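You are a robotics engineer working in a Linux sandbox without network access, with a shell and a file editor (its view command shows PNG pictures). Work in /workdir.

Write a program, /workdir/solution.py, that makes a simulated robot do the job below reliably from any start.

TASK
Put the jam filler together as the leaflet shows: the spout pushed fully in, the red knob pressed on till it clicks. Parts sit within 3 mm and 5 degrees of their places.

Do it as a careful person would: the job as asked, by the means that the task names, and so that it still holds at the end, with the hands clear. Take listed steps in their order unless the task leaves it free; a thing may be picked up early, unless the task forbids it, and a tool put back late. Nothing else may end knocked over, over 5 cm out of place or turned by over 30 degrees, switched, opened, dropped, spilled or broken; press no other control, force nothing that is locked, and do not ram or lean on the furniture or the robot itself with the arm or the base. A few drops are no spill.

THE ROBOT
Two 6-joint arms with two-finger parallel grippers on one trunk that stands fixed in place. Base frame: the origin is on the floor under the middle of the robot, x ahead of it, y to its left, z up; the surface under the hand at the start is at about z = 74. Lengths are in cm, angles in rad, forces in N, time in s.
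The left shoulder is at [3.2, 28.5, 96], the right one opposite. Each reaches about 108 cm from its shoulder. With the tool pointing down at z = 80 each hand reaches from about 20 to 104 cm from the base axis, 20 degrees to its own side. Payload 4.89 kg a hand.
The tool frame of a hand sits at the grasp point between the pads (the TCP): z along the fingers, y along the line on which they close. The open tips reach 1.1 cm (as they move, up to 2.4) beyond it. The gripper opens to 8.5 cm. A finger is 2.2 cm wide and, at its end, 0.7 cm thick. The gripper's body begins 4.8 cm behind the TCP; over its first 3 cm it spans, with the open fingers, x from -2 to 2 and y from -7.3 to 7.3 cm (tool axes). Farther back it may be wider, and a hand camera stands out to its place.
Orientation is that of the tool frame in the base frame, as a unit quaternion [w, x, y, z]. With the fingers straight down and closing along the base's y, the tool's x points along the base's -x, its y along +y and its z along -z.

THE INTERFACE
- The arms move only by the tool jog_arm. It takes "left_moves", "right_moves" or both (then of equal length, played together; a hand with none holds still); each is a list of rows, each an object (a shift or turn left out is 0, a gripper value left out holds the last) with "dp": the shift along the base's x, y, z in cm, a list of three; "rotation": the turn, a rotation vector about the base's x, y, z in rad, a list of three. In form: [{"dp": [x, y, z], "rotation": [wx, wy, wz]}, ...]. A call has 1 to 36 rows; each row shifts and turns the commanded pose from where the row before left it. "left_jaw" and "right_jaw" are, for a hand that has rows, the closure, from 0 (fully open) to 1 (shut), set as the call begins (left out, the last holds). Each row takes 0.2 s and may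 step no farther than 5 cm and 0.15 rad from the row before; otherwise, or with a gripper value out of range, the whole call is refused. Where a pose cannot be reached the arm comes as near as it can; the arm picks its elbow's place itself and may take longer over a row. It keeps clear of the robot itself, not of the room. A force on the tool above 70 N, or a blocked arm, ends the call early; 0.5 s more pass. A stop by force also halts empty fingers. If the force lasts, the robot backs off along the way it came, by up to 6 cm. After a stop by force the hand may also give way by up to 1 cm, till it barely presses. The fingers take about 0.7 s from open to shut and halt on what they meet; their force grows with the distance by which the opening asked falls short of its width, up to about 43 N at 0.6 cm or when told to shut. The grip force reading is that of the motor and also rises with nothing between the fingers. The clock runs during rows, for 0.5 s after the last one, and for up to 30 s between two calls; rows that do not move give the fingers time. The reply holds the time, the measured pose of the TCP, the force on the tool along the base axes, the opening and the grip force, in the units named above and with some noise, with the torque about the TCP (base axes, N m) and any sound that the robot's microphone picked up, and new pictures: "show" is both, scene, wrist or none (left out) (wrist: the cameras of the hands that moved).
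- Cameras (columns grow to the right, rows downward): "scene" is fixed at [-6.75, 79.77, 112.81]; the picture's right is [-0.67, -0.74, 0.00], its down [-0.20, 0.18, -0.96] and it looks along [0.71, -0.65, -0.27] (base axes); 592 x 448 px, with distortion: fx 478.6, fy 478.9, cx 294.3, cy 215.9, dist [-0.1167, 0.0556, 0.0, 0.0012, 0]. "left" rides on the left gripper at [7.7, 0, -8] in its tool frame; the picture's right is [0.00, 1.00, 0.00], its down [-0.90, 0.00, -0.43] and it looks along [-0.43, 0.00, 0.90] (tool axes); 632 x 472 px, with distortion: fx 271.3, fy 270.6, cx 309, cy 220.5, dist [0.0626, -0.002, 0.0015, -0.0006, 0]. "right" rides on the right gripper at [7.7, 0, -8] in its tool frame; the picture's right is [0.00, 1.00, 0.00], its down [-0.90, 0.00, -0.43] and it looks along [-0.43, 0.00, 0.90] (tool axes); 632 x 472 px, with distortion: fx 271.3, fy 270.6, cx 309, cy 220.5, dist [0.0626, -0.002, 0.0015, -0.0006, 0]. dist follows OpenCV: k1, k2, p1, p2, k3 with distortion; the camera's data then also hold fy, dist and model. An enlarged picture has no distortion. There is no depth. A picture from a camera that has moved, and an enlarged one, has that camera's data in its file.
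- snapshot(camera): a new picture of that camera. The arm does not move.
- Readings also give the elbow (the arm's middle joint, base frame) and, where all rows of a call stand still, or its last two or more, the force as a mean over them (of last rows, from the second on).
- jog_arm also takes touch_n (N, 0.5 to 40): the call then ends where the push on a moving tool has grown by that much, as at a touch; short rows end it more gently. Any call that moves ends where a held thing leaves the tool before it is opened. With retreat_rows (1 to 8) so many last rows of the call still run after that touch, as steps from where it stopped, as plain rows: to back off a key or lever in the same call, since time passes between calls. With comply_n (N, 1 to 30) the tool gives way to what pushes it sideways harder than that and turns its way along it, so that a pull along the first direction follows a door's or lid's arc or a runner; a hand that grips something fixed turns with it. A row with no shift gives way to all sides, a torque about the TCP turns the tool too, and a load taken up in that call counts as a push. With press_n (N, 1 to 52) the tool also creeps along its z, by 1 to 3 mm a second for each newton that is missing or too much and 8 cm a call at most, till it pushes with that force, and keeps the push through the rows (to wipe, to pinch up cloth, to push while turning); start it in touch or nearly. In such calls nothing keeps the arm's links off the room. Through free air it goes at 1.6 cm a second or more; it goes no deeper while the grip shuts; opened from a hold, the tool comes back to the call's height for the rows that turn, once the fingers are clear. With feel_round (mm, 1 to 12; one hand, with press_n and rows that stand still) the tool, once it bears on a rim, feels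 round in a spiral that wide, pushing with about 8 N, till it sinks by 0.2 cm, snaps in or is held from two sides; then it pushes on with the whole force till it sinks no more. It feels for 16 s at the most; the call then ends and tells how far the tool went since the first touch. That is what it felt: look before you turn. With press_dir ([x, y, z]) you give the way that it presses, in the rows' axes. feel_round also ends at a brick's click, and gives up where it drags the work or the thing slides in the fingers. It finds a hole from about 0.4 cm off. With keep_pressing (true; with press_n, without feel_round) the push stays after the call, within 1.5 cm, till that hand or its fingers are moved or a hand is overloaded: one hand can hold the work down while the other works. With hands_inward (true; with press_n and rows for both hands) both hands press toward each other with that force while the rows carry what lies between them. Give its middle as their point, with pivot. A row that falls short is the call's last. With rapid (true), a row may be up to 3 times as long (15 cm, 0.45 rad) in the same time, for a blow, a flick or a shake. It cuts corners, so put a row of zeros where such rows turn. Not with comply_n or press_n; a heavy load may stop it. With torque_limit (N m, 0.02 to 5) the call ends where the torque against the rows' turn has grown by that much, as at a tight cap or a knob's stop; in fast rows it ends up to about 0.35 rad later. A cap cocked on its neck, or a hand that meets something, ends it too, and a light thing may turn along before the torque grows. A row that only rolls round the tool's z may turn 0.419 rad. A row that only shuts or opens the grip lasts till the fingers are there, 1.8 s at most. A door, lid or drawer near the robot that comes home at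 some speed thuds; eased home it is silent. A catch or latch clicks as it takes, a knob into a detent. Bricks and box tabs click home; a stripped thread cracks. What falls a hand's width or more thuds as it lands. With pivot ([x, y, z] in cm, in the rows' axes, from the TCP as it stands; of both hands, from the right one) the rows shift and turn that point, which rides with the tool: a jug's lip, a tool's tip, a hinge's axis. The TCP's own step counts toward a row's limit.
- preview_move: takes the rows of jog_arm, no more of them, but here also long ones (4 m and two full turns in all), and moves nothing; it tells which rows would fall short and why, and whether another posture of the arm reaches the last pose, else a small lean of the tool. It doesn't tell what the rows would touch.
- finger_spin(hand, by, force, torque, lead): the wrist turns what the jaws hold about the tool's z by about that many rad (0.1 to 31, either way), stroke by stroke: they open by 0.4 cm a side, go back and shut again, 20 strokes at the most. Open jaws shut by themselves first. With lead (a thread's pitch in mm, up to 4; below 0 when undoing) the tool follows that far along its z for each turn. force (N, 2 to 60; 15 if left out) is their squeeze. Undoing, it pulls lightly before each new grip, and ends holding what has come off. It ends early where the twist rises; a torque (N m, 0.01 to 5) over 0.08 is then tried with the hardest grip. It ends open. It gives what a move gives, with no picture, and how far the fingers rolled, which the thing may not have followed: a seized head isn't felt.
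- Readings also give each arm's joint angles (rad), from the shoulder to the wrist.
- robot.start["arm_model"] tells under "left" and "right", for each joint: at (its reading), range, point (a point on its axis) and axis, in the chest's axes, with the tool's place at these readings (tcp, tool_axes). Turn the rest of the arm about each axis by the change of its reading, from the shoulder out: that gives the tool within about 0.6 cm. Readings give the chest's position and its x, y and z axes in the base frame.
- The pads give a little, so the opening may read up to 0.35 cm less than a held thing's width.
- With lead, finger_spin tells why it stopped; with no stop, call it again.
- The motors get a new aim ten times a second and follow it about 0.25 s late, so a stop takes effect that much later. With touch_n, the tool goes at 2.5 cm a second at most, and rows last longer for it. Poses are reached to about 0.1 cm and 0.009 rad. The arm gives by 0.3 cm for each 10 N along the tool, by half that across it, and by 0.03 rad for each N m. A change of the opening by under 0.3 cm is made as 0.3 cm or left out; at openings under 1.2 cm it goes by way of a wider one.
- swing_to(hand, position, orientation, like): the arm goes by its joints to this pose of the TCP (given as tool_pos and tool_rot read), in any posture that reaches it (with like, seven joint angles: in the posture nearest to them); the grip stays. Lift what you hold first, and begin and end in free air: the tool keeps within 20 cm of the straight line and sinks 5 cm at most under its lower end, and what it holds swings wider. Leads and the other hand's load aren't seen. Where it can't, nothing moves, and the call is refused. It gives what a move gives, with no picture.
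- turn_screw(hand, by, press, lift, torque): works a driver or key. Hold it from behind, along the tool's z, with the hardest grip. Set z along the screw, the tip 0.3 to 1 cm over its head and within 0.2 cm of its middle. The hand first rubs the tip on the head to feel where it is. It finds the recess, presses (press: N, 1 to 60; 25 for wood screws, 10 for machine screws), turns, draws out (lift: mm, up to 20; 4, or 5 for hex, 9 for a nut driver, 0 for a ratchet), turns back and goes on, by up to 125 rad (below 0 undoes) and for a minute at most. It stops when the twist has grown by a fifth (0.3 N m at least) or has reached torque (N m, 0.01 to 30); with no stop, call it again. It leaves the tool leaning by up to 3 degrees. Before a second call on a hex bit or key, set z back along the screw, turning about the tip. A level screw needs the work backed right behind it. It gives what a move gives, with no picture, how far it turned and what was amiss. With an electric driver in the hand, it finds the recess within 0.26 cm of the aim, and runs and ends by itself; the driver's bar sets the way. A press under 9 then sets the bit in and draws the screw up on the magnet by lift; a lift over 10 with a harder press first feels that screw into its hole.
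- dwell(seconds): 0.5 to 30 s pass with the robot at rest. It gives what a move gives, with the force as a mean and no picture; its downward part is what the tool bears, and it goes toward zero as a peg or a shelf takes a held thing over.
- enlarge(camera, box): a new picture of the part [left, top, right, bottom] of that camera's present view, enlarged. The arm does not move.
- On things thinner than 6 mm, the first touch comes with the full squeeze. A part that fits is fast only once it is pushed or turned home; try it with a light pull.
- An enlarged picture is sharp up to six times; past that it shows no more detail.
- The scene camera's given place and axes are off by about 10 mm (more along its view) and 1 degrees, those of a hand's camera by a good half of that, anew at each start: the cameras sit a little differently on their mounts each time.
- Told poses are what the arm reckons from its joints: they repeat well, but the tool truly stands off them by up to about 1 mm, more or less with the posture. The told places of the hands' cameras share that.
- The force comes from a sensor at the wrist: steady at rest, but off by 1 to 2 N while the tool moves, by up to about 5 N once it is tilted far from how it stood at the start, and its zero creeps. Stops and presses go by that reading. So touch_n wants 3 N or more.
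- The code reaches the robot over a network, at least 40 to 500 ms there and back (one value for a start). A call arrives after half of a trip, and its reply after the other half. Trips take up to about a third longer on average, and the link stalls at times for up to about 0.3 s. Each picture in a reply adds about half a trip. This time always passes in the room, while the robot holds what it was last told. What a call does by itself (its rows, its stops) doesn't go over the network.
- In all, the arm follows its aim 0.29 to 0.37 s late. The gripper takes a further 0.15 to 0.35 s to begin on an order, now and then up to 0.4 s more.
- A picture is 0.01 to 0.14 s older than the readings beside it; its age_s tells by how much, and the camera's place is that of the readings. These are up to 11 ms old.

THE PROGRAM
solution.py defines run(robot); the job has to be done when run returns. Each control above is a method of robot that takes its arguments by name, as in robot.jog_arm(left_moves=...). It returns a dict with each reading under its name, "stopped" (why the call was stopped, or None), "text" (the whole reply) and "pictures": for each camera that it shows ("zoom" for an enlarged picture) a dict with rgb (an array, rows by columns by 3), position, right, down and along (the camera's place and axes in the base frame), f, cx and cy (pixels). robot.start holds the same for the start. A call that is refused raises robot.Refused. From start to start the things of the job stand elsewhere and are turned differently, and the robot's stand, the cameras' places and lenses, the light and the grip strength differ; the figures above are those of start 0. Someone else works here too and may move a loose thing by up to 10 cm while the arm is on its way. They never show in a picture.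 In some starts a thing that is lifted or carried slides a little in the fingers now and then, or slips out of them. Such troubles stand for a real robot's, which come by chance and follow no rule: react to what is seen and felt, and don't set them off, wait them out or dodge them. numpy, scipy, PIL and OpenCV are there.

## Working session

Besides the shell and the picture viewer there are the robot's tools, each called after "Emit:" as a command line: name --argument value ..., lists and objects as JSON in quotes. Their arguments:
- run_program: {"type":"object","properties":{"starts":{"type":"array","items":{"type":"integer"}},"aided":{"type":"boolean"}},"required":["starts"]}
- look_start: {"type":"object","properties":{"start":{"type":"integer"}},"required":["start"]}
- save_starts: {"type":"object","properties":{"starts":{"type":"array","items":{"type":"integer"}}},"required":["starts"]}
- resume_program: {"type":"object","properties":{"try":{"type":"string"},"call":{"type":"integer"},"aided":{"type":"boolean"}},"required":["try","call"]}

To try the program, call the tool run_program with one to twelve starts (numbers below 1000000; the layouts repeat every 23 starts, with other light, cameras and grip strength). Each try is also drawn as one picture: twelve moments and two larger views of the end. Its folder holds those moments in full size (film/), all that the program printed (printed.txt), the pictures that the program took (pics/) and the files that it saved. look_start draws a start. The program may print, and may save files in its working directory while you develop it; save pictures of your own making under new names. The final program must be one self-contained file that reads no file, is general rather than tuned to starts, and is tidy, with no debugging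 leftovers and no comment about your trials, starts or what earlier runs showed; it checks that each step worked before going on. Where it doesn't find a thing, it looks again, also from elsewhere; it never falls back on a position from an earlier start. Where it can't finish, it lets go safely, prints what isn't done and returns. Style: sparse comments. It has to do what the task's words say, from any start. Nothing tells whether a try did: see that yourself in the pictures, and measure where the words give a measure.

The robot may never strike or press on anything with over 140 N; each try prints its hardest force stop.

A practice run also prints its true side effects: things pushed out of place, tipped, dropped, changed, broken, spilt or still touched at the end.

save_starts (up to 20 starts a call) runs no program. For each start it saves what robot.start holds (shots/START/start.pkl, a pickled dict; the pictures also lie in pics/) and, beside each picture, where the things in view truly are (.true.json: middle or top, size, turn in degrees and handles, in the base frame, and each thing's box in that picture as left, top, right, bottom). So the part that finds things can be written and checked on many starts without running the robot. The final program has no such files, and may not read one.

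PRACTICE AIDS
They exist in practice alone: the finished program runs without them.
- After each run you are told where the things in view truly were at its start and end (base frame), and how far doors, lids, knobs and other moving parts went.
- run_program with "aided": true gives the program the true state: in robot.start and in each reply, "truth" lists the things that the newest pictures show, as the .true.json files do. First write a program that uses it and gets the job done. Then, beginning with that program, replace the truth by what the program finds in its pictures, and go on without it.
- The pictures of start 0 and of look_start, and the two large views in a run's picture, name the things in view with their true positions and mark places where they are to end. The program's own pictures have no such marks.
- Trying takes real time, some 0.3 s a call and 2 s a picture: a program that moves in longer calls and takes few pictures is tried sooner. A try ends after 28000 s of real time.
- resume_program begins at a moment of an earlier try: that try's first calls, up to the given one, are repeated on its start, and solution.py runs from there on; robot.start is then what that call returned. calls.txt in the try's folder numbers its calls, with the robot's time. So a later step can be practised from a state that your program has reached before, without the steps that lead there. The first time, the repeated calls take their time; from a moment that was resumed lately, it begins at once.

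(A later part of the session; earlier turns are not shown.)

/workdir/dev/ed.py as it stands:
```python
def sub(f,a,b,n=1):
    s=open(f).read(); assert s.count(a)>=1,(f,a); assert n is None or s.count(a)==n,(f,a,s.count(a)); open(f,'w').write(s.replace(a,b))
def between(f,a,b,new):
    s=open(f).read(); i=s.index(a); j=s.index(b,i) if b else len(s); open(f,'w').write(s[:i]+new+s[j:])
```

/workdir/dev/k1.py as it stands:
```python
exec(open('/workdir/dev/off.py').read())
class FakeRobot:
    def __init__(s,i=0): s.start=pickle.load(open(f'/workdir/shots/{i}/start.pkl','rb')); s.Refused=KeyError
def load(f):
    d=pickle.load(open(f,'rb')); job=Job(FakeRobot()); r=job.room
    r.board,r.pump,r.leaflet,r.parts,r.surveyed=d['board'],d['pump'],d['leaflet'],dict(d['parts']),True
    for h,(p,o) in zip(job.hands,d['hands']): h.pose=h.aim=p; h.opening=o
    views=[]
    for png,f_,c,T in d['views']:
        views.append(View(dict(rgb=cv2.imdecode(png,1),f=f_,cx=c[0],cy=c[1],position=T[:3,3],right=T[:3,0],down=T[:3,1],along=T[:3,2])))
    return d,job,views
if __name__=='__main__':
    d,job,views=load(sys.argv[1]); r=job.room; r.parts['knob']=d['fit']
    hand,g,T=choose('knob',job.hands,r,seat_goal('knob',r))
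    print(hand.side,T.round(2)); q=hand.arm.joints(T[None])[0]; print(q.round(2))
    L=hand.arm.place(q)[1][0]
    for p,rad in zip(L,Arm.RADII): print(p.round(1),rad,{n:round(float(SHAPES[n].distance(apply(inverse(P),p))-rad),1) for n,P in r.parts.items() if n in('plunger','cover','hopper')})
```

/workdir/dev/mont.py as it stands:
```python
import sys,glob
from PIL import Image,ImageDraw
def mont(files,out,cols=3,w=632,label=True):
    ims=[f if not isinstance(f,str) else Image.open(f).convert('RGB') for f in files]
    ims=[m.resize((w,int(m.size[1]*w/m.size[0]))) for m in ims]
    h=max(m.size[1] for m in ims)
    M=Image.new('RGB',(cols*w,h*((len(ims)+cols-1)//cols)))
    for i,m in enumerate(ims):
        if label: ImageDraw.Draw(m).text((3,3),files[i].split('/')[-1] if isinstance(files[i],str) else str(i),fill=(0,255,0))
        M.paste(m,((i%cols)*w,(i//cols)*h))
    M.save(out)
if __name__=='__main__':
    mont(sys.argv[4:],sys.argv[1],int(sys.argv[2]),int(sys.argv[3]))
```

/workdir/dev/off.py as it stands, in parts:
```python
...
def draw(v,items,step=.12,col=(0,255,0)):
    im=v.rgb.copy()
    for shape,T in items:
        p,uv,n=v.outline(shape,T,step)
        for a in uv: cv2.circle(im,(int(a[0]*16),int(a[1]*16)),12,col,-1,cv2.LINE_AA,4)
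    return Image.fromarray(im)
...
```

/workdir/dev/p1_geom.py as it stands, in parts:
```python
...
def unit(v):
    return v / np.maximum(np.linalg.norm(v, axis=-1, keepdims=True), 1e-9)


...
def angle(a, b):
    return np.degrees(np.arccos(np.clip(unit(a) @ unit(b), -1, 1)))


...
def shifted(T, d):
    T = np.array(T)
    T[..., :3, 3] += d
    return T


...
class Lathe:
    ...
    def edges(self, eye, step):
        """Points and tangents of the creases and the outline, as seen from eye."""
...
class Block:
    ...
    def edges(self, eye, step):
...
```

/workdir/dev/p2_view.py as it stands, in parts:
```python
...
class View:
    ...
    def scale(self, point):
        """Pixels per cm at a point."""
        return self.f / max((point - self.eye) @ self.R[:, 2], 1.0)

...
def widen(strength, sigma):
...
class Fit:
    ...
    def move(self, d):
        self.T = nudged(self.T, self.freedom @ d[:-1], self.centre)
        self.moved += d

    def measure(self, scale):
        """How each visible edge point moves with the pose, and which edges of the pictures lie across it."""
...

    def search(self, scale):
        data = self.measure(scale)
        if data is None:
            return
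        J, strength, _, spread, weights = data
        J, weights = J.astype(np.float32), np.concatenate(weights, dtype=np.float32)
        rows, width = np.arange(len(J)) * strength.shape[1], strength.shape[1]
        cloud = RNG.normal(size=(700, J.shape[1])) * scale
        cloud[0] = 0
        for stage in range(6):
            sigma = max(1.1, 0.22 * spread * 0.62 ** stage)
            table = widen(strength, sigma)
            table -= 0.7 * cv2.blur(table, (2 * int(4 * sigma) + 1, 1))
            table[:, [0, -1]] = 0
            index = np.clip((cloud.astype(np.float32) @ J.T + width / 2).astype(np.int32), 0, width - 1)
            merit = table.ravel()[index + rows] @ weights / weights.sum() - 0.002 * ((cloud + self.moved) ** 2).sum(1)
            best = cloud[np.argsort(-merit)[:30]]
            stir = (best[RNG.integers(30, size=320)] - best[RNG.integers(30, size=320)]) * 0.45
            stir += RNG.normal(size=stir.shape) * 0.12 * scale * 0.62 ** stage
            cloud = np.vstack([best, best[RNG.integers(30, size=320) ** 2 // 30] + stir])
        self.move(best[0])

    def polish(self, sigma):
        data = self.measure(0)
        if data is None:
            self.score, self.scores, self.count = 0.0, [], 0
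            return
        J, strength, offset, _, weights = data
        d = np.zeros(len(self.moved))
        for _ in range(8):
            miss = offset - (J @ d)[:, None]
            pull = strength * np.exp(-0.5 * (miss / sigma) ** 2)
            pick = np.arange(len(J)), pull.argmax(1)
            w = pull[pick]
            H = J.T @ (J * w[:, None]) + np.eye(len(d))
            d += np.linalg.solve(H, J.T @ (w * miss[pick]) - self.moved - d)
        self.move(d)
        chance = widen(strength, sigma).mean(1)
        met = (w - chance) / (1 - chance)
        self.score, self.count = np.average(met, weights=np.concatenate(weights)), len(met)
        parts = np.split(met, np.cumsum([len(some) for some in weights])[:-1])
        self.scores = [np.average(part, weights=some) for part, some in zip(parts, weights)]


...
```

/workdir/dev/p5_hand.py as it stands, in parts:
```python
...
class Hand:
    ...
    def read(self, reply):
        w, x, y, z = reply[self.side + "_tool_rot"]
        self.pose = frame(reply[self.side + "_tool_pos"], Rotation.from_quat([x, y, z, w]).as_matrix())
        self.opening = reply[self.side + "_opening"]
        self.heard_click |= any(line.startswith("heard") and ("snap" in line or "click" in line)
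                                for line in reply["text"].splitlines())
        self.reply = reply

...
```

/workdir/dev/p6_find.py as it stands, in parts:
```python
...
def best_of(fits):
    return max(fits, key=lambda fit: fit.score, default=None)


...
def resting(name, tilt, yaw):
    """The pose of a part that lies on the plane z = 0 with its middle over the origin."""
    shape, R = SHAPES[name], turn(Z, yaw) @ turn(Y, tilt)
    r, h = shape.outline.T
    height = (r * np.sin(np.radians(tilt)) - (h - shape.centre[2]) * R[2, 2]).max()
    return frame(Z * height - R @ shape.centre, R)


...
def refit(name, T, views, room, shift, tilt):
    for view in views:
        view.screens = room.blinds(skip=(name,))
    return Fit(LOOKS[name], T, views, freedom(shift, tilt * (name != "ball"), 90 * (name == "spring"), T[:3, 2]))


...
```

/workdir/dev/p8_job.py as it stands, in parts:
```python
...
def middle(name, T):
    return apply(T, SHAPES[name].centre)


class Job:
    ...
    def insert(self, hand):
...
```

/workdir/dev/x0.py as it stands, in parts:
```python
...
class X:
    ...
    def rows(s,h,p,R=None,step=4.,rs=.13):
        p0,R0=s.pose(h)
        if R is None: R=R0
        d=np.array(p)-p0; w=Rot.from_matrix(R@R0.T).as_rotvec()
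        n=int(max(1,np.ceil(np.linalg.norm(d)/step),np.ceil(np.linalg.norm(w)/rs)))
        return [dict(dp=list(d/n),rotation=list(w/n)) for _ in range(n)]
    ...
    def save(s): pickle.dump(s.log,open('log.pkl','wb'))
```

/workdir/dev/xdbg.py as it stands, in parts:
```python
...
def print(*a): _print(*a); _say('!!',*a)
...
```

Emit:
resume_program --try "022_start148" --call 179 --aided true

```text
start 148: the program ran to its end; ended at 469 s after 9 calls; force stops 0; side effects: none; picture: runs/023_start148/film.png
truly, at the start (base frame, cm): valve ball middle [64.0, 7.0, 77.0], turned -90.0 degrees; return spring middle [63.4, -14.8, 76.8], turned -53.0 degrees; plunger middle [79.0, 6.0, 81.5], turned -90.0 degrees; jam hopper middle [77.2, -20.4, 79.2], turned 179.0 degrees; hopper cover middle [63.3, -32.9, 76.4], turned -78.0 degrees; filling spout middle [62.5, -4.9, 77.2], turned 174.0 degrees; palm knob middle [85.7, 7.0, 75.5], turned -45.0 degrees; filler pump middle [74.5, -6.0, 79.5], turned -90.0 degrees; filler board middle [71.5, -6.0, 75.7], turned -90.0 degrees; leaflet middle [68.1, 45.4, 87.3], turned -91.0 degrees
truly, at the end (base frame, cm): plunger middle [76.0, -6.1, 88.3], turned -99.0 degrees; jam hopper middle [75.9, -6.0, 86.2], turned 171.0 degrees; hopper cover middle [76.1, -6.1, 90.9], turned -48.0 degrees; filling spout middle [62.6, -4.9, 77.2], turned 180.0 degrees; palm knob middle [85.7, 7.0, 75.5], turned -45.0 degrees; filler pump middle [74.5, -6.0, 79.5], turned -90.0 degrees; filler board middle [71.5, -6.0, 75.7], turned -90.0 degrees; small piece of dough middle [108.1, 10.0, 74.9]; leaflet middle [68.1, 45.4, 87.3], turned -91.0 degrees; small ridged block middle [111.4, 2.6, 74.6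], turned -115.0 degrees; salt bag middle [103.7, 34.5, 75.6], turned -62.0 degrees; steel tray middle [112.5, -14.5, 76.1], turned -91.0 degrees; red plastic tray middle [122.4, 11.1, 75.9], turned -91.0 degrees; batch of dough middle [122.7, 11.3, 76.7]; dough ring middle [124.7, -7.3, 74.9]; clear plastic tub middle [113.9, 40.4, 77.0], turned -90.0 degrees
time_s: 455.7
left_tool_pos: [39.96, 32.02, 108.08]
left_tool_rot: [0.002, -0.003, 1.0, -0.003]
left_ft_force: [-0.5, 0.3, -1.1]
left_wrist_torque: [-0.04, -0.04, -0.01]
left_opening: 1.6
left_gripper_force: 0.1
left_joint angles: [-0.105, -0.393, 0.0, 2.042, 1.649, 1.566, -0.098]
left_elbow: [-10.1, 39.6, 135.3]
right_tool_pos: [85.53, 7.06, 78.5]
right_tool_rot: [0.106, 0.086, 0.991, -0.001]
right_ft_force: [0.8, -0.3, 0.1]
right_wrist_torque: [0.05, 0.09, 0.03]
right_opening: 5.56
right_gripper_force: 0.1
right_joint angles: [0.436, 1.26, 0.0, 0.534, 1.977, 1.679, 0.599]
right_elbow: [42.41, -24.29, 109.01]
right joints allow a turn about the tool's z of: [2.443, -3.665]
the right forearm leant on something, up to 37 N
chest position: [-0.08, 0.01, 95.99]
chest axes: [[1.0, 0.0, 0.001], [0.0, 1.0, -0.0001], [-0.001, 0.0001, 1.0]]
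head pan, tilt: [-0.14, 0.801]
hardest press of base, trunk or arm so far: 37 N
time_s: 457.4
left_tool_pos: [39.96, 32.02, 108.08]
left_tool_rot: [0.002, -0.003, 1.0, -0.003]
left_ft_force: [-0.9, 0.1, -0.7]
left_mean force: [-0.47, 0.18, -0.64]
left_wrist_torque: [-0.02, -0.12, -0.01]
left_opening: 1.6
left_gripper_force: 0.0
left_joint angles: [-0.105, -0.393, 0.0, 2.042, 1.649, 1.566, -0.098]
left_elbow: [-10.1, 39.6, 135.3]
right_tool_pos: [85.53, 7.05, 78.49]
right_tool_rot: [0.106, 0.086, 0.991, -0.001]
right_ft_force: [0.6, 0.0, 0.1]
right_mean force: [0.71, -0.23, 0.11]
right_wrist_torque: [0.01, 0.06, 0.02]
right_opening: 5.56
right_gripper_force: 0.0
right_joint angles: [0.436, 1.26, 0.0, 0.534, 1.977, 1.679, 0.599]
right_elbow: [42.41, -24.29, 109.01]
the right forearm leant on something, up to 37 N
chest position: [-0.08, 0.01, 95.99]
chest axes: [[1.0, 0.0, 0.001], [0.0, 1.0, -0.0001], [-0.001, 0.0001, 1.0]]
head pan, tilt: [-0.14, 0.801]
hardest press of base, trunk or arm so far: 37 N
[85.47, 7.03, 78.47] [0.436, 1.262, 0.0, 0.531, 1.969, 1.679, 0.6] None
[85.37, 6.97, 78.37] [0.436, 1.26, 0.0, 0.532, 1.962, 1.679, 0.599] None
[85.37, 6.95, 78.9] [0.436, 1.255, 0.0, 0.529, 1.953, 1.679, 0.6] None
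[85.36, 6.96, 78.37] [0.436, 1.26, 0.0, 0.532, 1.962, 1.679, 0.6] None
every row is in reach
[55.05, 32.02, 99.1] None
```

```bash
cd /workdir/runs/023_start148; ls . film; python3 ../../dev/mont.py /tmp/m.png 2 800 a.png b.png; cd ../..; grep -l "leant" -r runs --include=*.txt | head
```

```text
.:
a.png
b.png
calls.txt
film
film.png
pics
printed.txt
solution.py

film:
00_0s.png
01_18s.png
02_44s.png
03_98s.png
04_122s.png
05_148s.png
06_187s.png
07_230s.png
08_272s.png
09_326s.png
10_415s.png
11_469s.png
runs/023_start148/printed.txt
```

View /tmp/m.png

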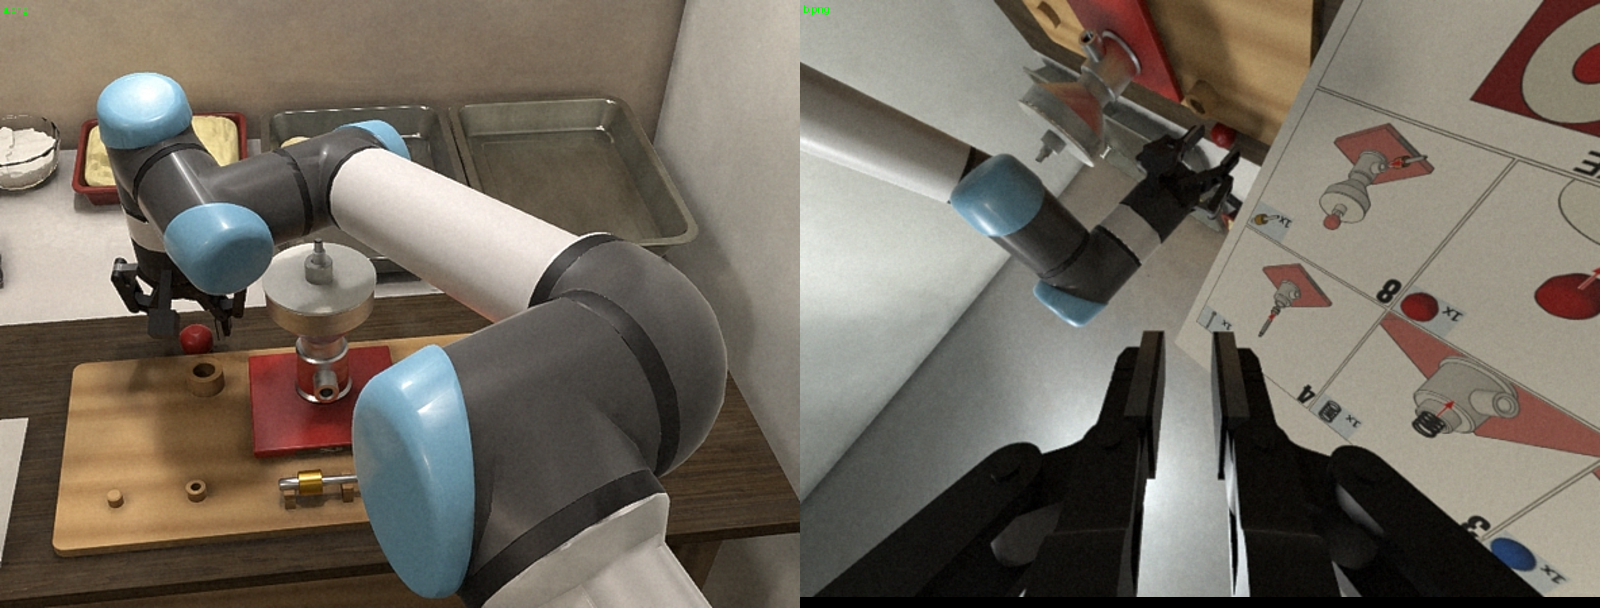

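```bash
cd /workdir; awk -F'[][ ]' '($2>=120 && $2<=134) || ($2>=218 && $2<=300)' runs/022_start150/dbg.txt | cut -c1-180 | grep -v -E 'miss' | head -70; cd runs/022_start150; ls o12* o22* o23* o25* o26*; python3 ../../dev/mont.py /tmp/m.png 2 800 o071_inspect_spring.jpg o123_pick_spring.jpg o126_align_spring.jpg o222_inspect_knob.jpg o232_align_knob.jpg o239_align_knob.jpg
```

```text
[123 328s] picked 0.16 moved [-0.02, 0.05, -0.0] open 2.04 30.1
[126 333s]   watch [(0.66, 273, [0.06, -0.01, 0.04]), (0.71, 391, [0.0, 0.0, -0.0])] 
[126 333s] aligned spring [0.3] dhold [-1.36, -0.09, -1.88] 45.7 err[-0.22, -0.04, 1.73] tilt 46/1 far
[126 333s]   last fit [0.12, 0.09]
[126 333s] !! no way to bring the spring in
[127 339s]   last fit [0.12, 0.09]
[127 339s] !! no way to set the spring down
[128 343s]   last fit [0.12, 0.09]
[128 343s] !! no way to set the spring down
[129 346s]   last fit [0.12, 0.09]
[129 346s] !! no way to set the spring down
[130 353s]    jog right F [-2.0, 0.8, 0.4] open 2.04 stopped in row 26 (right hand): touch []
[134 360s]   watch [(0.67, 293, [0.02, 0.06, 0.0])] 
[134 360s] seated spring True err[-0.06, -0.06, -0.01] tilt 0/0
[222 599s] inspect knob True [0.55, 0.18] skew -0.02 [-1.1, 30.6, 0.3] [-0.21, -0.06, 0.98] err[-0.11, 0.0, -0.23] tilt 13/137 alt 0.36
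[222 599s] plan knob:right w3.6 th20 sp2 p0.7 z[-0.1, 0.3, -1.0]
[229 617s] picked 0.29 moved [0.11, 0.11, -0.0] open 3.67 30.0
[232 623s]   watch [(0.84, 32, [-0.0, 0.17, -0.02]), (0.78, 67, [0.03, 0.01, 0.04])] 
[232 623s] aligned knob [0.39] dhold [-0.17, -0.36, -0.07] 7.7 err[-0.11, -0.09, -0.06] tilt 8/138 far
[235 627s]   watch [(0.81, 29, [0.0, 0.14, -0.01]), (0.78, 67, [0.03, 0.01, 0.04])] 
[235 627s] aligned knob [0.39] dhold [0.05, 0.02, 0.0] 2.3 err[-0.02, -0.01, -0.12] tilt 2/132 far
[239 636s]   watch [(0.85, 28, [-0.0, 0.13, -0.0]), (0.71, 47, [-0.09, -0.15, 0.09])] other
[239 636s] aligned knob [0.31, 0.37] dhold [-0.56, -0.02, -0.61] 26.1 err[-0.08, 0.0, 0.08] tilt 26/130 close
[239 636s]   last fit [0.5]
[239 636s] !! the knob won't come into line
[243 660s]    jog right F [-0.1, 1.1, 0.5] open 3.64 stopped in row 32 (right hand): touch []
[245 664s] set down
[249 672s]   watch [(0.65, 136, [0.17, 0.06, 0.07]), (0.75, 208, [-0.12, -0.15, 0.09])] other
[249 672s] seated knob False [0.14, 0.12] [-0.68, -0.81, 0.76] 11.3 err[2.76, -20.37, 18.8] tilt 11/137
[255 689s] inspect knob True [0.45, 0.54] skew 0.12 [-3.7, 19.4, 1.8] [-0.22, 0.65, -0.73] err[-0.21, -0.14, 0.09] tilt 137/137 alt 0.3
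[255 689s] plan knob:right w3.6 th-90 sp2 p1.7 z[0.5, -0.5, -0.6]
[263 725s] picked 0.63 moved [0.33, 0.19, -0.06] open 3.55 29.6
[263 725s]   last fit [0.62]
[263 725s] !! no clear way for the right arm
[264 729s]   last fit [0.62]
[264 729s] !! no clear way for the right arm
[267 752s]    jog right F [2.2, 1.0, 0.7] open 3.55 stopped in row 31 (right hand): touch []
[269 756s] set down
[273 767s]   watch [(0.66, 141, [0.01, 0.08, 0.03]), (0.73, 189, [-0.13, -0.13, 0.07])] other
[273 767s] seated knob False [0.13, 0.16] [-0.54, -0.41, -0.01] 9.1 err[9.1, 17.74, 18.03] tilt 9/62
[278 780s] inspect knob True [0.6, 0.77] skew -0.09 [-9.6, -18.2, 1.7] [-0.76, 0.41, 0.5] err[0.06, -0.03, -0.06] tilt 60/62 alt 0.42
[278 780s] plan knob:right w3.6 th10 sp2 p0.1 z[0.7, -0.4, -0.6]
[285 797s] picked 0.8 moved [0.02, -0.04, -0.01] open 3.48 30.0
[288 801s]   watch [(0.79, 43, [0.03, 0.09, 0.0]), (0.79, 67, [0.03, 0.01, 0.04])] 
[288 801s] aligned knob [0.64] dhold [-0.05, -0.16, 0.08] 1.7 err[0.03, -0.12, -0.06] tilt 2/2 far
[292 810s]   watch [(0.75, 39, [0.05, 0.08, 0.01]), (0.72, 43, [-0.07, -0.14, 0.09])] other
[292 810s] aligned knob [0.62, 0.71] dhold [0.06, 0.02, -0.05] 0.3 err[-0.03, -0.13, -0.04] tilt 0/1 close
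[293 812s]   ready off [0.0, -0.06, 0.0]
[294 817s] pushed True release 0.15 at [0.03, 0.02, 0.08] F [0.1, -0.6, 4.1]
o123_pick_spring.jpg
o126_align_spring.jpg
o126_trouble.jpg
o127_trouble.jpg
o128_trouble.jpg
o129_trouble.jpg
o222_inspect_knob.jpg
o229_pick_knob.jpg
o232_align_knob.jpg
o235_align_knob.jpg
o239_align_knob.jpg
o239_trouble.jpg
o255_inspect_knob.jpg
o263_pick_knob.jpg
o263_trouble.jpg
o264_trouble.jpg
```

View /tmp/m.png

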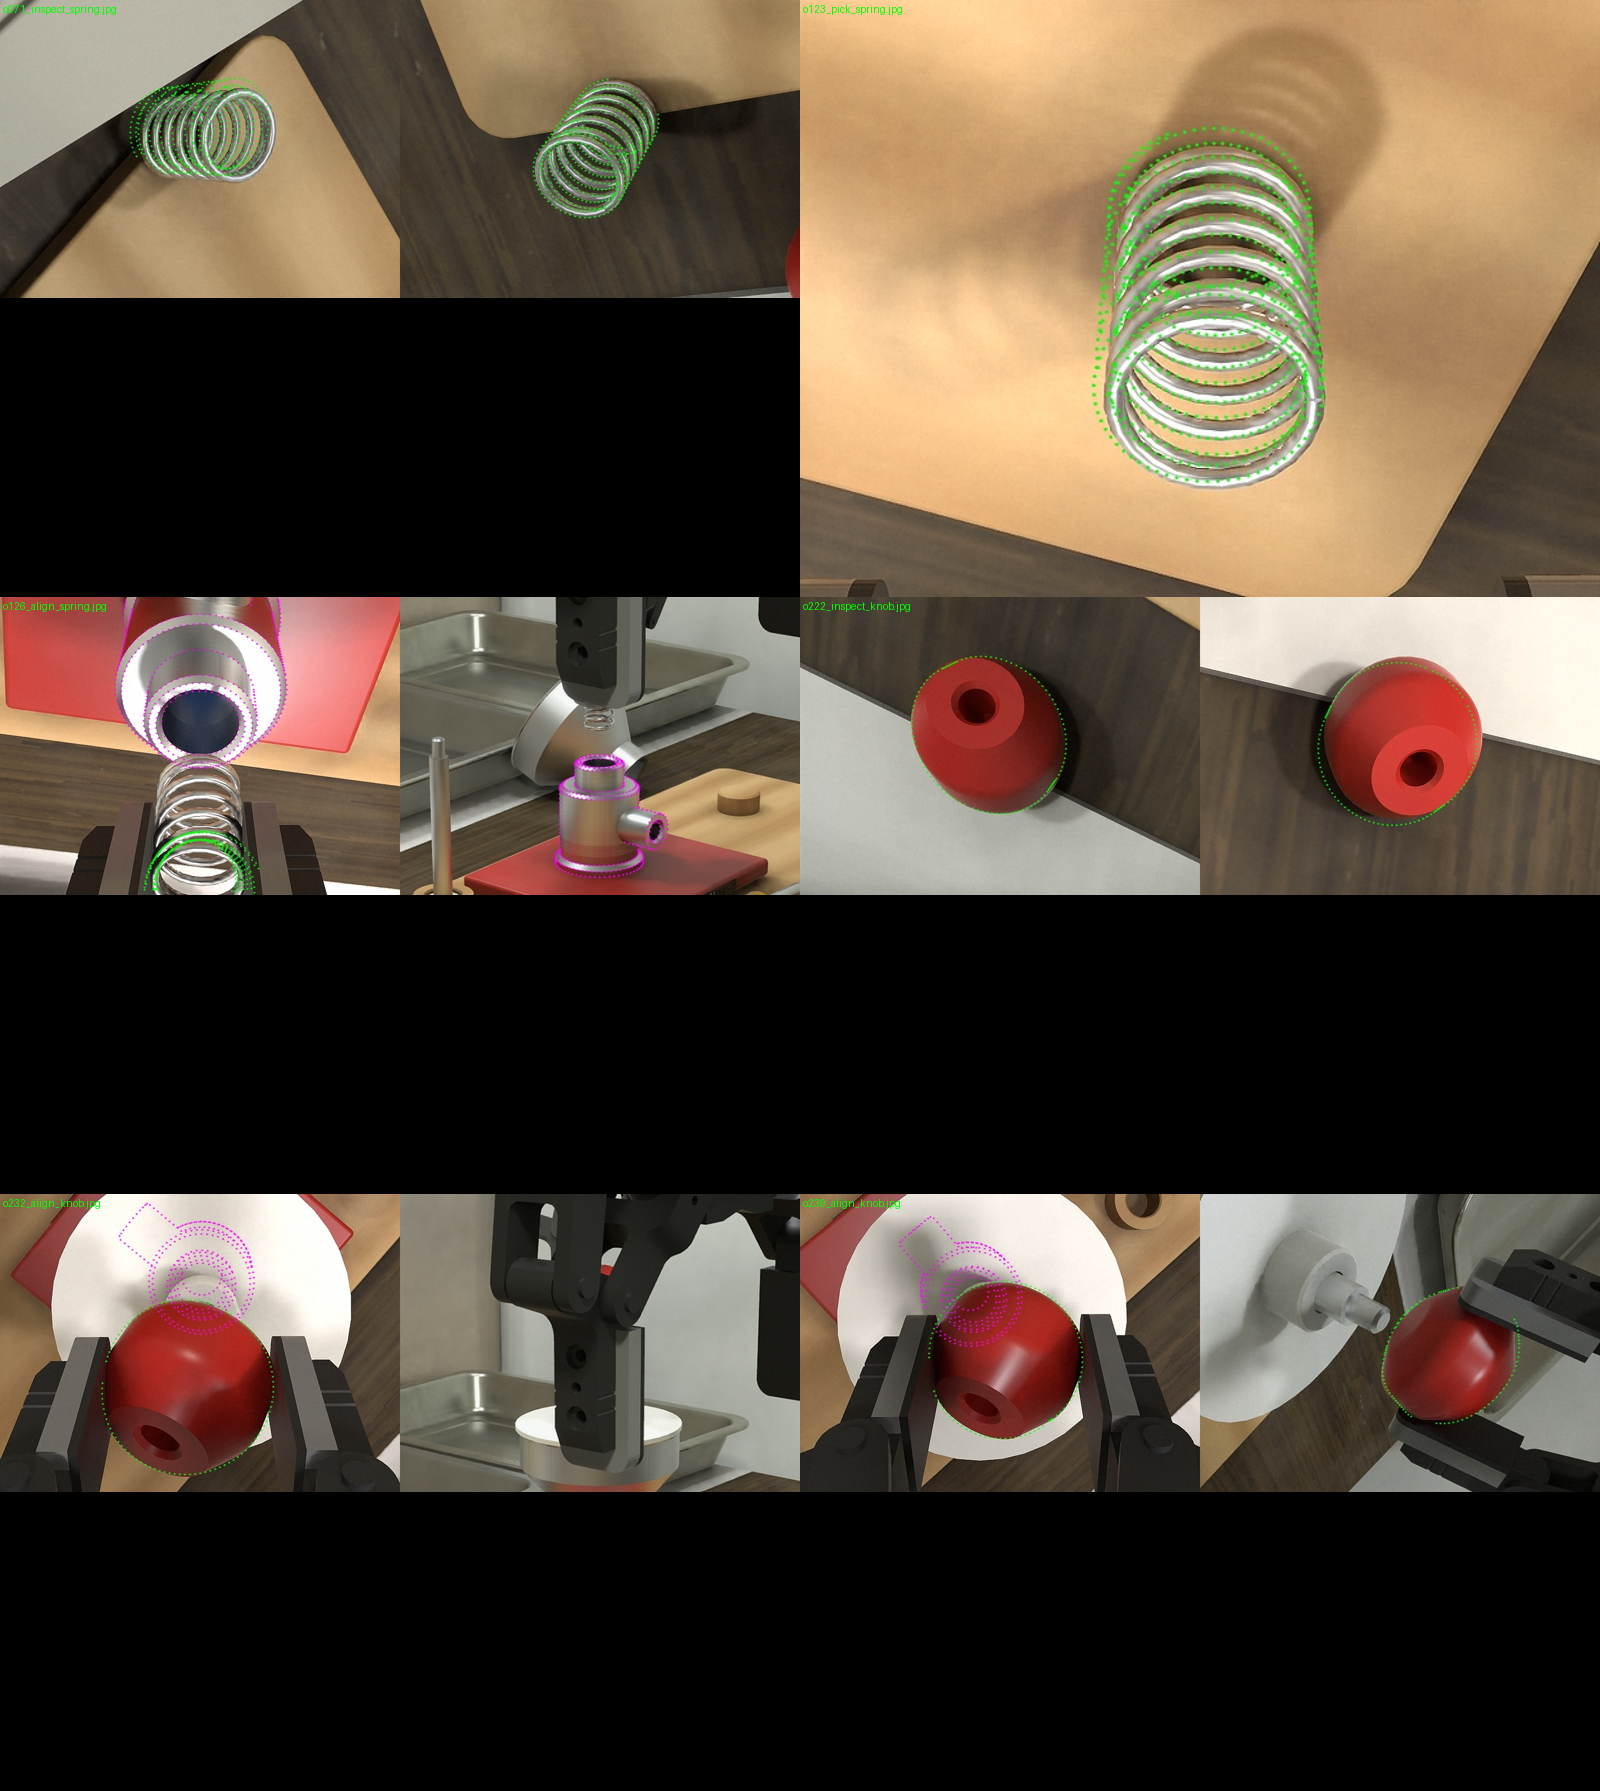

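```bash
cd /workdir; ls runs/022*/d*.pkl; cat > dev/k2.py <<'EOF'
exec(open('/workdir/dev/k1.py').read().split("if __name__")[0])
import time
for f in sorted(glob.glob('/workdir/runs/02*/d*_inspect_knob.pkl')):
    d,job,views=load(f); r=job.room; t=d['truth']['palm knob']; c=middle('knob',d['fit'])
    t0=time.time(); out=[]
    for tilt in (0,62,90,137,180):
        for yaw in range(0,360,24) if tilt%180 else (0,):
            T=resting('knob',tilt,yaw); T=shifted(T,c-middle('knob',T)); g=refit('knob',T,views,r,.2,8); out.append((round(g.score,2),tilt,yaw,round(angle(g.T[:3,2],Z)),np.round(g.scores,2).tolist()))
    out.sort(reverse=True); print(f[14:],t['tilt'],round(time.time()-t0,1)); 
    print('   ',out[:3]); print('   wrong',[o for o in out if abs(o[3]-t['tilt'])>25][:2])
print(t)
EOF
python3 -W ignore dev/k2.py
```

```text
runs/022_start141/d070_inspect_spring.pkl
runs/022_start141/d171_inspect_knob.pkl
runs/022_start148/d069_inspect_spring.pkl
runs/022_start148/d173_inspect_knob.pkl
runs/022_start148/d190_inspect_knob.pkl
runs/022_start148/d209_inspect_knob.pkl
runs/022_start148/d228_inspect_knob.pkl
runs/022_start148/d258_inspect_knob.pkl
runs/022_start150/d071_inspect_spring.pkl
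runs/022_start150/d087_inspect_spring.pkl
runs/022_start150/d115_inspect_spring.pkl
runs/022_start150/d222_inspect_knob.pkl
runs/022_start150/d255_inspect_knob.pkl
runs/022_start150/d278_inspect_knob.pkl
runs/022_start154/d070_inspect_spring.pkl
runs/022_start154/d137_inspect_hopper.pkl
runs/022_start154/d142_inspect_hopper.pkl
runs/022_start154/d199_inspect_knob.pkl
runs/022_start154/d216_inspect_knob.pkl
022_start141/d171_inspect_knob.pkl 0 5.3
    [(np.float64(0.69), 0, 0, 1, [0.7, 0.68]), (np.float64(0.46), 62, 192, 47, [0.49, 0.42]), (np.float64(0.45), 62, 168, 51, [0.42, 0.48])]
   wrong [(np.float64(0.46), 62, 192, 47, [0.49, 0.42]), (np.float64(0.45), 62, 168, 51, [0.42, 0.48])]
022_start148/d173_inspect_knob.pkl 0 6.2
    [(np.float64(0.61), 0, 0, 2, [0.62, 0.6]), (np.float64(0.43), 62, 192, 55, [0.44, 0.43]), (np.float64(0.41), 62, 168, 55, [0.43, 0.4])]
   wrong [(np.float64(0.43), 62, 192, 55, [0.44, 0.43]), (np.float64(0.41), 62, 168, 55, [0.43, 0.4])]
022_start148/d190_inspect_knob.pkl 0 6.7
    [(np.float64(0.63), 0, 0, 2, [0.63, 0.62]), (np.float64(0.42), 62, 192, 49, [0.48, 0.36]), (np.float64(0.4), 62, 168, 51, [0.34, 0.46])]
   wrong [(np.float64(0.42), 62, 192, 49, [0.48, 0.36]), (np.float64(0.4), 62, 168, 51, [0.34, 0.46])]
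022_start148/d209_inspect_knob.pkl 0 6.9
    [(np.float64(0.64), 0, 0, 3, [0.66, 0.62]), (np.float64(0.44), 62, 192, 54, [0.47, 0.4]), (np.float64(0.42), 62, 168, 52, [0.38, 0.47])]
   wrong [(np.float64(0.44), 62, 192, 54, [0.47, 0.4]), (np.float64(0.42), 62, 168, 52, [0.38, 0.47])]
022_start148/d228_inspect_knob.pkl 0 5.6
    [(np.float64(0.6), 0, 0, 2, [0.62, 0.59]), (np.float64(0.38), 62, 192, 54, [0.45, 0.3]), (np.float64(0.37), 62, 168, 51, [0.33, 0.42])]
   wrong [(np.float64(0.38), 62, 192, 54, [0.45, 0.3]), (np.float64(0.37), 62, 168, 51, [0.33, 0.42])]
022_start148/d258_inspect_knob.pkl 0 6.9
    [(np.float64(0.6), 0, 0, 2, [0.59, 0.61]), (np.float64(0.44), 62, 192, 53, [0.46, 0.43]), (np.float64(0.44), 62, 168, 53, [0.44, 0.44])]
   wrong [(np.float64(0.44), 62, 192, 53, [0.46, 0.43]), (np.float64(0.44), 62, 168, 53, [0.44, 0.44])]
022_start150/d222_inspect_knob.pkl 137 5.9
    [(np.float64(0.4), 62, 264, 40, [0.74, 0.03]), (np.float64(0.36), 137, 96, 137, [0.66, 0.01]), (np.float64(0.32), 0, 0, 1, [0.51, 0.12])]
   wrong [(np.float64(0.4), 62, 264, 40, [0.74, 0.03]), (np.float64(0.32), 0, 0, 1, [0.51, 0.12])]
022_start150/d255_inspect_knob.pkl 137 5.8
    [(np.float64(0.5), 137, 120, 137, [0.45, 0.54]), (np.float64(0.5), 137, 96, 137, [0.44, 0.55]), (np.float64(0.36), 62, 168, 57, [0.23, 0.48])]
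   wrong [(np.float64(0.36), 62, 168, 57, [0.23, 0.48]), (np.float64(0.3), 90, 120, 104, [0.44, 0.19])]
022_start150/d278_inspect_knob.pkl 62 5.7
    [(np.float64(0.71), 62, 144, 60, [0.63, 0.79]), (np.float64(0.69), 62, 168, 60, [0.6, 0.79]), (np.float64(0.46), 62, 120, 61, [0.52, 0.4])]
   wrong [(np.float64(0.4), 0, 0, 7, [0.6, 0.2]), (np.float64(0.23), 137, 288, 133, [0.3, 0.13])]
022_start154/d199_inspect_knob.pkl 138 5.8
    [(np.float64(0.65), 137, 72, 138, [0.7, 0.61]), (np.float64(0.65), 137, 48, 138, [0.69, 0.62]), (np.float64(0.38), 62, 240, 53, [0.09, 0.69])]
   wrong [(np.float64(0.38), 62, 240, 53, [0.09, 0.69]), (np.float64(0.37), 62, 168, 53, [0.32, 0.42])]
022_start154/d216_inspect_knob.pkl 90 6.0
    [(np.float64(0.64), 90, 120, 91, [0.64, 0.64]), (np.float64(0.47), 90, 144, 84, [0.45, 0.49]), (np.float64(0.3), 62, 144, 73, [0.23, 0.37])]
   wrong [(np.float64(0.24), 0, 0, 5, [0.33, 0.15]), (np.float64(0.21), 137, 96, 123, [0.26, 0.18])]
{'name': 'palm knob', 'centre': [65.4, -24.5, 76.9], 'size': [3.6, 3.6, 3.1], 'yaw': 42.0, 'tilt': 90, 'foot_top_z': [74.4, 79.5]}
```

```bash
cd /workdir; cat > dev/k3.py <<'EOF'
exec(open('/workdir/dev/k1.py').read().split("if __name__")[0])
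for f in sorted(glob.glob('/workdir/runs/02*/d*_inspect_knob.pkl')):
    d,job,views=load(f); r=job.room; t=d['truth']['palm knob']; c=np.array(t['centre']); rows=[]
    cs=[]
    for v in views:
        best=None
        for yaw in range(0,360,30) if t['tilt']>10 else (0,):
            T=resting('knob',t['tilt'],yaw); T=shifted(T,c-middle('knob',T)); g=refit('knob',T,[v],r,.15,8)
            best=g if best is None or g.score>best.score else best
        cs.append(best.centre); e=best.centre-c; ray=unit(c-v.eye); rows.append((round(best.score,2),(e-(e@ray)*ray).round(2).tolist(),round(e@ray,2)))
    n=unit(np.cross(cs[0]-views[0].eye,cs[1]-views[1].eye))
    print(f[14:31],f[-22:-17],'skew',round((cs[0]-cs[1])@n,2),[(float(a),b,float(c)) for a,b,c in rows])
EOF
python3 -W ignore dev/k3.py; grep -h scene runs/022*/dbg.txt; grep -h inspect runs/022*/dbg.txt runs/021*/dbg.txt runs/021*/printed.txt 2>/dev/null | grep -o 'skew [-0-9.]*' | awk '{print $2}' | sort -n | tr '\n' ' '
```

```text
022_start141/d171 /d171 skew -0.02 [(0.78, [0.04, 0.09, -0.03], 0.05), (0.77, [0.03, 0.05, 0.04], 0.11)]
022_start148/d173 /d173 skew 0.02 [(0.7, [0.09, -0.09, 0.08], 0.1), (0.7, [0.11, -0.13, -0.01], -0.0)]
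022_start148/d190 /d190 skew 0.01 [(0.68, [0.07, -0.04, 0.05], 0.08), (0.69, [0.08, -0.06, 0.01], 0.03)]
022_start148/d209 /d209 skew 0.0 [(0.69, [0.07, -0.06, 0.06], 0.08), (0.7, [0.09, -0.08, 0.0], 0.06)]
022_start148/d228 /d228 skew -0.01 [(0.68, [0.06, -0.03, 0.04], 0.08), (0.67, [0.08, -0.05, 0.02], 0.09)]
022_start148/d258 /d258 skew 0.0 [(0.7, [0.06, -0.03, 0.04], 0.09), (0.67, [0.08, -0.07, 0.0], 0.07)]
022_start150/d222 /d222 skew 0.07 [(0.67, [-0.12, -0.08, -0.09], -0.1), (0.68, [-0.05, 0.07, 0.01], 0.1)]
022_start150/d255 /d255 skew 0.12 [(0.76, [-0.12, -0.2, 0.04], 0.11), (0.7, [-0.18, -0.07, -0.11], -0.07)]
022_start150/d278 /d278 skew -0.1 [(0.73, [-0.02, 0.0, -0.01], 0.2), (0.81, [0.08, -0.05, 0.01], 0.08)]
022_start154/d199 /d199 skew 0.01 [(0.74, [-0.09, -0.04, -0.03], -0.02), (0.71, [-0.1, 0.03, -0.04], 0.05)]
022_start154/d216 /d216 skew -0.05 [(0.69, [-0.01, -0.01, -0.0], 0.02), (0.63, [0.03, 0.03, 0.02], -0.03)]
[41 101s] scene [0.53, 0.53, 0.52, 0.51, 0.52, 0.51, 0.31, 0.32, 0.31, 0.31, 0.31, 0.31] [0.277, 0.223, -0.286, 0.008, -0.009, -0.001] pump [76.01, -16.0, 75.1]
[41 98s] scene [0.58, 0.58, 0.58, 0.58, 0.58, 0.58, 0.63, 0.63, 0.64, 0.63, 0.63, 0.64] [0.059, 0.99, 1.839, 0.0, -0.002, -0.014] pump [76.05, -6.08, 75.17]
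[41 95s] scene [0.58, 0.58, 0.58, 0.58, 0.58, 0.58, 0.43, 0.43, 0.43, 0.43, 0.43, 0.43] [-0.64, 0.419, 1.472, 0.005, -0.015, 0.016] pump [80.94, -16.06, 75.19]
[41 110s] scene [0.57, 0.57, 0.56, 0.57, 0.57, 0.57, 0.45, 0.45, 0.45, 0.45, 0.45, 0.45] [-0.064, 0.508, 0.93, 0.003, 0.002, 0.007] pump [75.98, -10.99, 75.16]
-0.16 -0.14 -0.13 -0.12 -0.12 -0.09 -0.09 -0.09 -0.09 -0.08 -0.08 -0.08 -0.08 -0.07 -0.06 -0.06 -0.06 -0.05 -0.05 -0.05 -0.04 -0.04 -0.04 -0.04 -0.04 -0.03 -0.03 -0.03 -0.03 -0.03 -0.03 -0.03 -0.03 -0.02 -0.02 -0.02 -0.02 -0.02 -0.02 -0.02 -0.02 -0.02 -0.01 -0.01 -0.01 -0.01 -0.01 -0.0 -0.0 -0.0 0.0 0.0 0.0 0.0 0.0 0.0 0.0 0.01 0.01 0.01 0.01 0.01 0.01 0.01 0.01 0.01 0.01 0.01 0.01 0.01 0.02 0.02 0.02 0.02 0.02 0.02 0.02 0.02 0.03 0.03 0.03 0.03 0.03 0.03 0.03 0.03 0.04 0.04 0.04 0.05 0.05 0.05 0.06 0.06 0.06 0.06 0.06 0.07 0.08 0.09 0.1 0.1 0.11 0.11 0.12 0.12 0.13 0.14 0.2 
```

```bash
cd /workdir; cat > /tmp/e.py <<'EOF'
import sys; sys.path.insert(0,'/workdir/dev')
from ed import sub, between
f='/workdir/dev/p2_view.py'
s=open(f).read()
a=s.index("    def search(self, scale):"); b=s.index("    def polish(self, sigma):")
s=s[:a]+'''    def anneal(self, J, strength, weights, spread, scale, seed=0.0):
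        """The move that puts the most edge points on edges."""
        J, weights = J.astype(np.float32), (weights / weights.sum()).astype(np.float32)
        rows, width = np.arange(len(J)) * strength.shape[1], strength.shape[1]
        cloud = RNG.normal(size=(700, J.shape[1])) * scale
        cloud[0], cloud[1] = 0, seed
        for stage in range(6):
            sigma = max(1.1, 0.22 * spread * 0.62 ** stage)
            table = widen(strength, sigma)
            table -= 0.7 * cv2.blur(table, (2 * int(4 * sigma) + 1, 1))
            table[:, [0, -1]] = 0
            index = np.clip((cloud.astype(np.float32) @ J.T + width / 2).astype(np.int32), 0, width - 1)
            merit = table.ravel()[index + rows] @ weights - 0.002 * ((cloud + self.moved) ** 2).sum(1)
            best = cloud[np.argsort(-merit)[:30]]
            stir = (best[RNG.integers(30, size=320)] - best[RNG.integers(30, size=320)]) * 0.45
            stir += RNG.normal(size=stir.shape) * 0.12 * scale * 0.62 ** stage
            cloud = np.vstack([best, best[RNG.integers(30, size=320) ** 2 // 30] + stir, cloud[:1] * 0 + seed])
        return best[0]

    def search(self, scale):
        data = self.measure(scale)
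        if data is None:
            return
        J, strength, _, spread, weights = data
        seed = 0.0
        if len(weights) == 2 and scale == 1:
            n = len(weights[0])
            wanted = [J[rows] @ self.anneal(J[rows], strength[rows], some, spread, scale)
                      for rows, some in zip((slice(0, n), slice(n, None)), weights)]
            seed = np.linalg.solve(J.T @ J + 10 * np.eye(J.shape[1]), J.T @ np.concatenate(wanted))
        self.move(self.anneal(J, strength, np.concatenate(weights), spread, scale, seed))

'''+s[b:]
open(f,'w').write(s)
EOF
python3 /tmp/e.py; python3 -W ignore dev/k2.py | sed 's/np.float64//g' | grep -A2 -E 'start150|start154'
```

```text
022_start150/d222_inspect_knob.pkl 137 7.0
    [((0.36), 137, 72, 137, [0.66, 0.03]), ((0.35), 137, 96, 137, [0.66, 0.01]), ((0.32), 0, 0, 3, [0.5, 0.12])]
   wrong [((0.32), 0, 0, 3, [0.5, 0.12]), ((0.3), 62, 264, 46, [0.57, 0.01])]
022_start150/d255_inspect_knob.pkl 137 7.1
    [((0.5), 137, 120, 137, [0.45, 0.54]), ((0.5), 137, 96, 137, [0.44, 0.55]), ((0.33), 62, 168, 57, [0.27, 0.39])]
   wrong [((0.33), 62, 168, 57, [0.27, 0.39]), ((0.29), 90, 120, 100, [0.44, 0.16])]
022_start150/d278_inspect_knob.pkl 62 6.4
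    [((0.71), 62, 144, 60, [0.63, 0.79]), ((0.69), 62, 168, 60, [0.6, 0.78]), ((0.4), 0, 0, 8, [0.62, 0.18])]
   wrong [((0.4), 0, 0, 8, [0.62, 0.18]), ((0.23), 137, 312, 148, [0.28, 0.16])]
022_start154/d199_inspect_knob.pkl 138 7.4
    [((0.65), 137, 72, 138, [0.7, 0.61]), ((0.65), 137, 48, 138, [0.69, 0.62]), ((0.38), 62, 240, 53, [0.09, 0.69])]
   wrong [((0.38), 62, 240, 53, [0.09, 0.69]), ((0.36), 62, 192, 70, [0.39, 0.32])]
022_start154/d216_inspect_knob.pkl 90 7.0
    [((0.65), 90, 120, 91, [0.64, 0.65]), ((0.47), 90, 144, 84, [0.46, 0.48]), ((0.31), 62, 0, 64, [0.29, 0.33])]
   wrong [((0.31), 62, 0, 64, [0.29, 0.33]), ((0.22), 137, 96, 124, [0.28, 0.18])]
```

```bash
cd /workdir; cat > dev/k4.py <<'EOF'
exec(open('/workdir/dev/k1.py').read().split("if __name__")[0])
d,job,views=load('/workdir/runs/022_start150/d222_inspect_knob.pkl'); r=job.room; t=d['truth']['palm knob']; c=np.array(t['centre']); print(t, middle('knob',d['fit']))
ims=[]
for v in views:
    fs=[]
    for yaw in range(0,360,30):
        T=resting('knob',137,yaw); T=shifted(T,c-middle('knob',T)); fs.append(refit('knob',T,[v],r,.15,8))
    g=best_of(fs); print(g.score,g.count,g.centre,g.T[:3,2],v.eye,v.scale(c),v.grain); ims.append(draw(v,[(LOOKS['knob'],g.T)]))
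for k in range(3):
    h=refit('knob',g.T,views,r,.15,5); print(h.scores,h.centre,h.T[:3,2],h.moved)
ims+=[draw(v,[(LOOKS['knob'],h.T)]) for v in views]
for i,im in enumerate(ims): im.save(f'/tmp/i{i}.png')
EOF
python3 -W ignore dev/k4.py; python3 dev/mont.py /tmp/m.png 4 480 /tmp/i[0-3].png
```

```text
{'name': 'palm knob', 'centre': [79.9, 14.5, 75.7], 'size': [3.6, 3.6, 3.1], 'yaw': -109.0, 'tilt': 137, 'foot_top_z': [73.0, 78.3]} [79.79438801 14.50189873 75.47069477]
0.6677106598578089 137 [79.74386215 14.37928826 75.6876753 ] [-0.00898107  0.6761154  -0.736741  ] [72.30427084  6.69594328 92.46699543] 61.5862155145282 1.0427811
0.677357586474044 136 [79.88501254 14.60100582 75.62177185] [-0.01197478  0.67847038 -0.73453016] [72.49971498  7.33772186 92.4475301 ] 67.01567728520945 1.0
[np.float64(0.008290325135904494), np.float64(0.6866305119341354)] [79.8897573  14.60179354 75.61748928] [-0.01268104  0.67820256 -0.73476559] [ 0.03163174  0.00525148 -0.02855048  0.00814599 -0.00397972 -0.09949416]
[np.float64(0.0047440722034213095), np.float64(0.6754730771792005)] [79.91541895 14.5928923  75.62808109] [-0.01217786  0.67843845 -0.73455631] [ 0.20270939 -0.05409015  0.04206156  0.00233317 -0.00044223 -0.91459603]
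[np.float64(0.008729666809996308), np.float64(0.675791498245828)] [79.88929552 14.60143337 75.61847062] [-0.0128438   0.67824336 -0.7347251 ] [ 0.02855322  0.00285034 -0.02200821  0.01000259 -0.00329733 -0.10602502]
```

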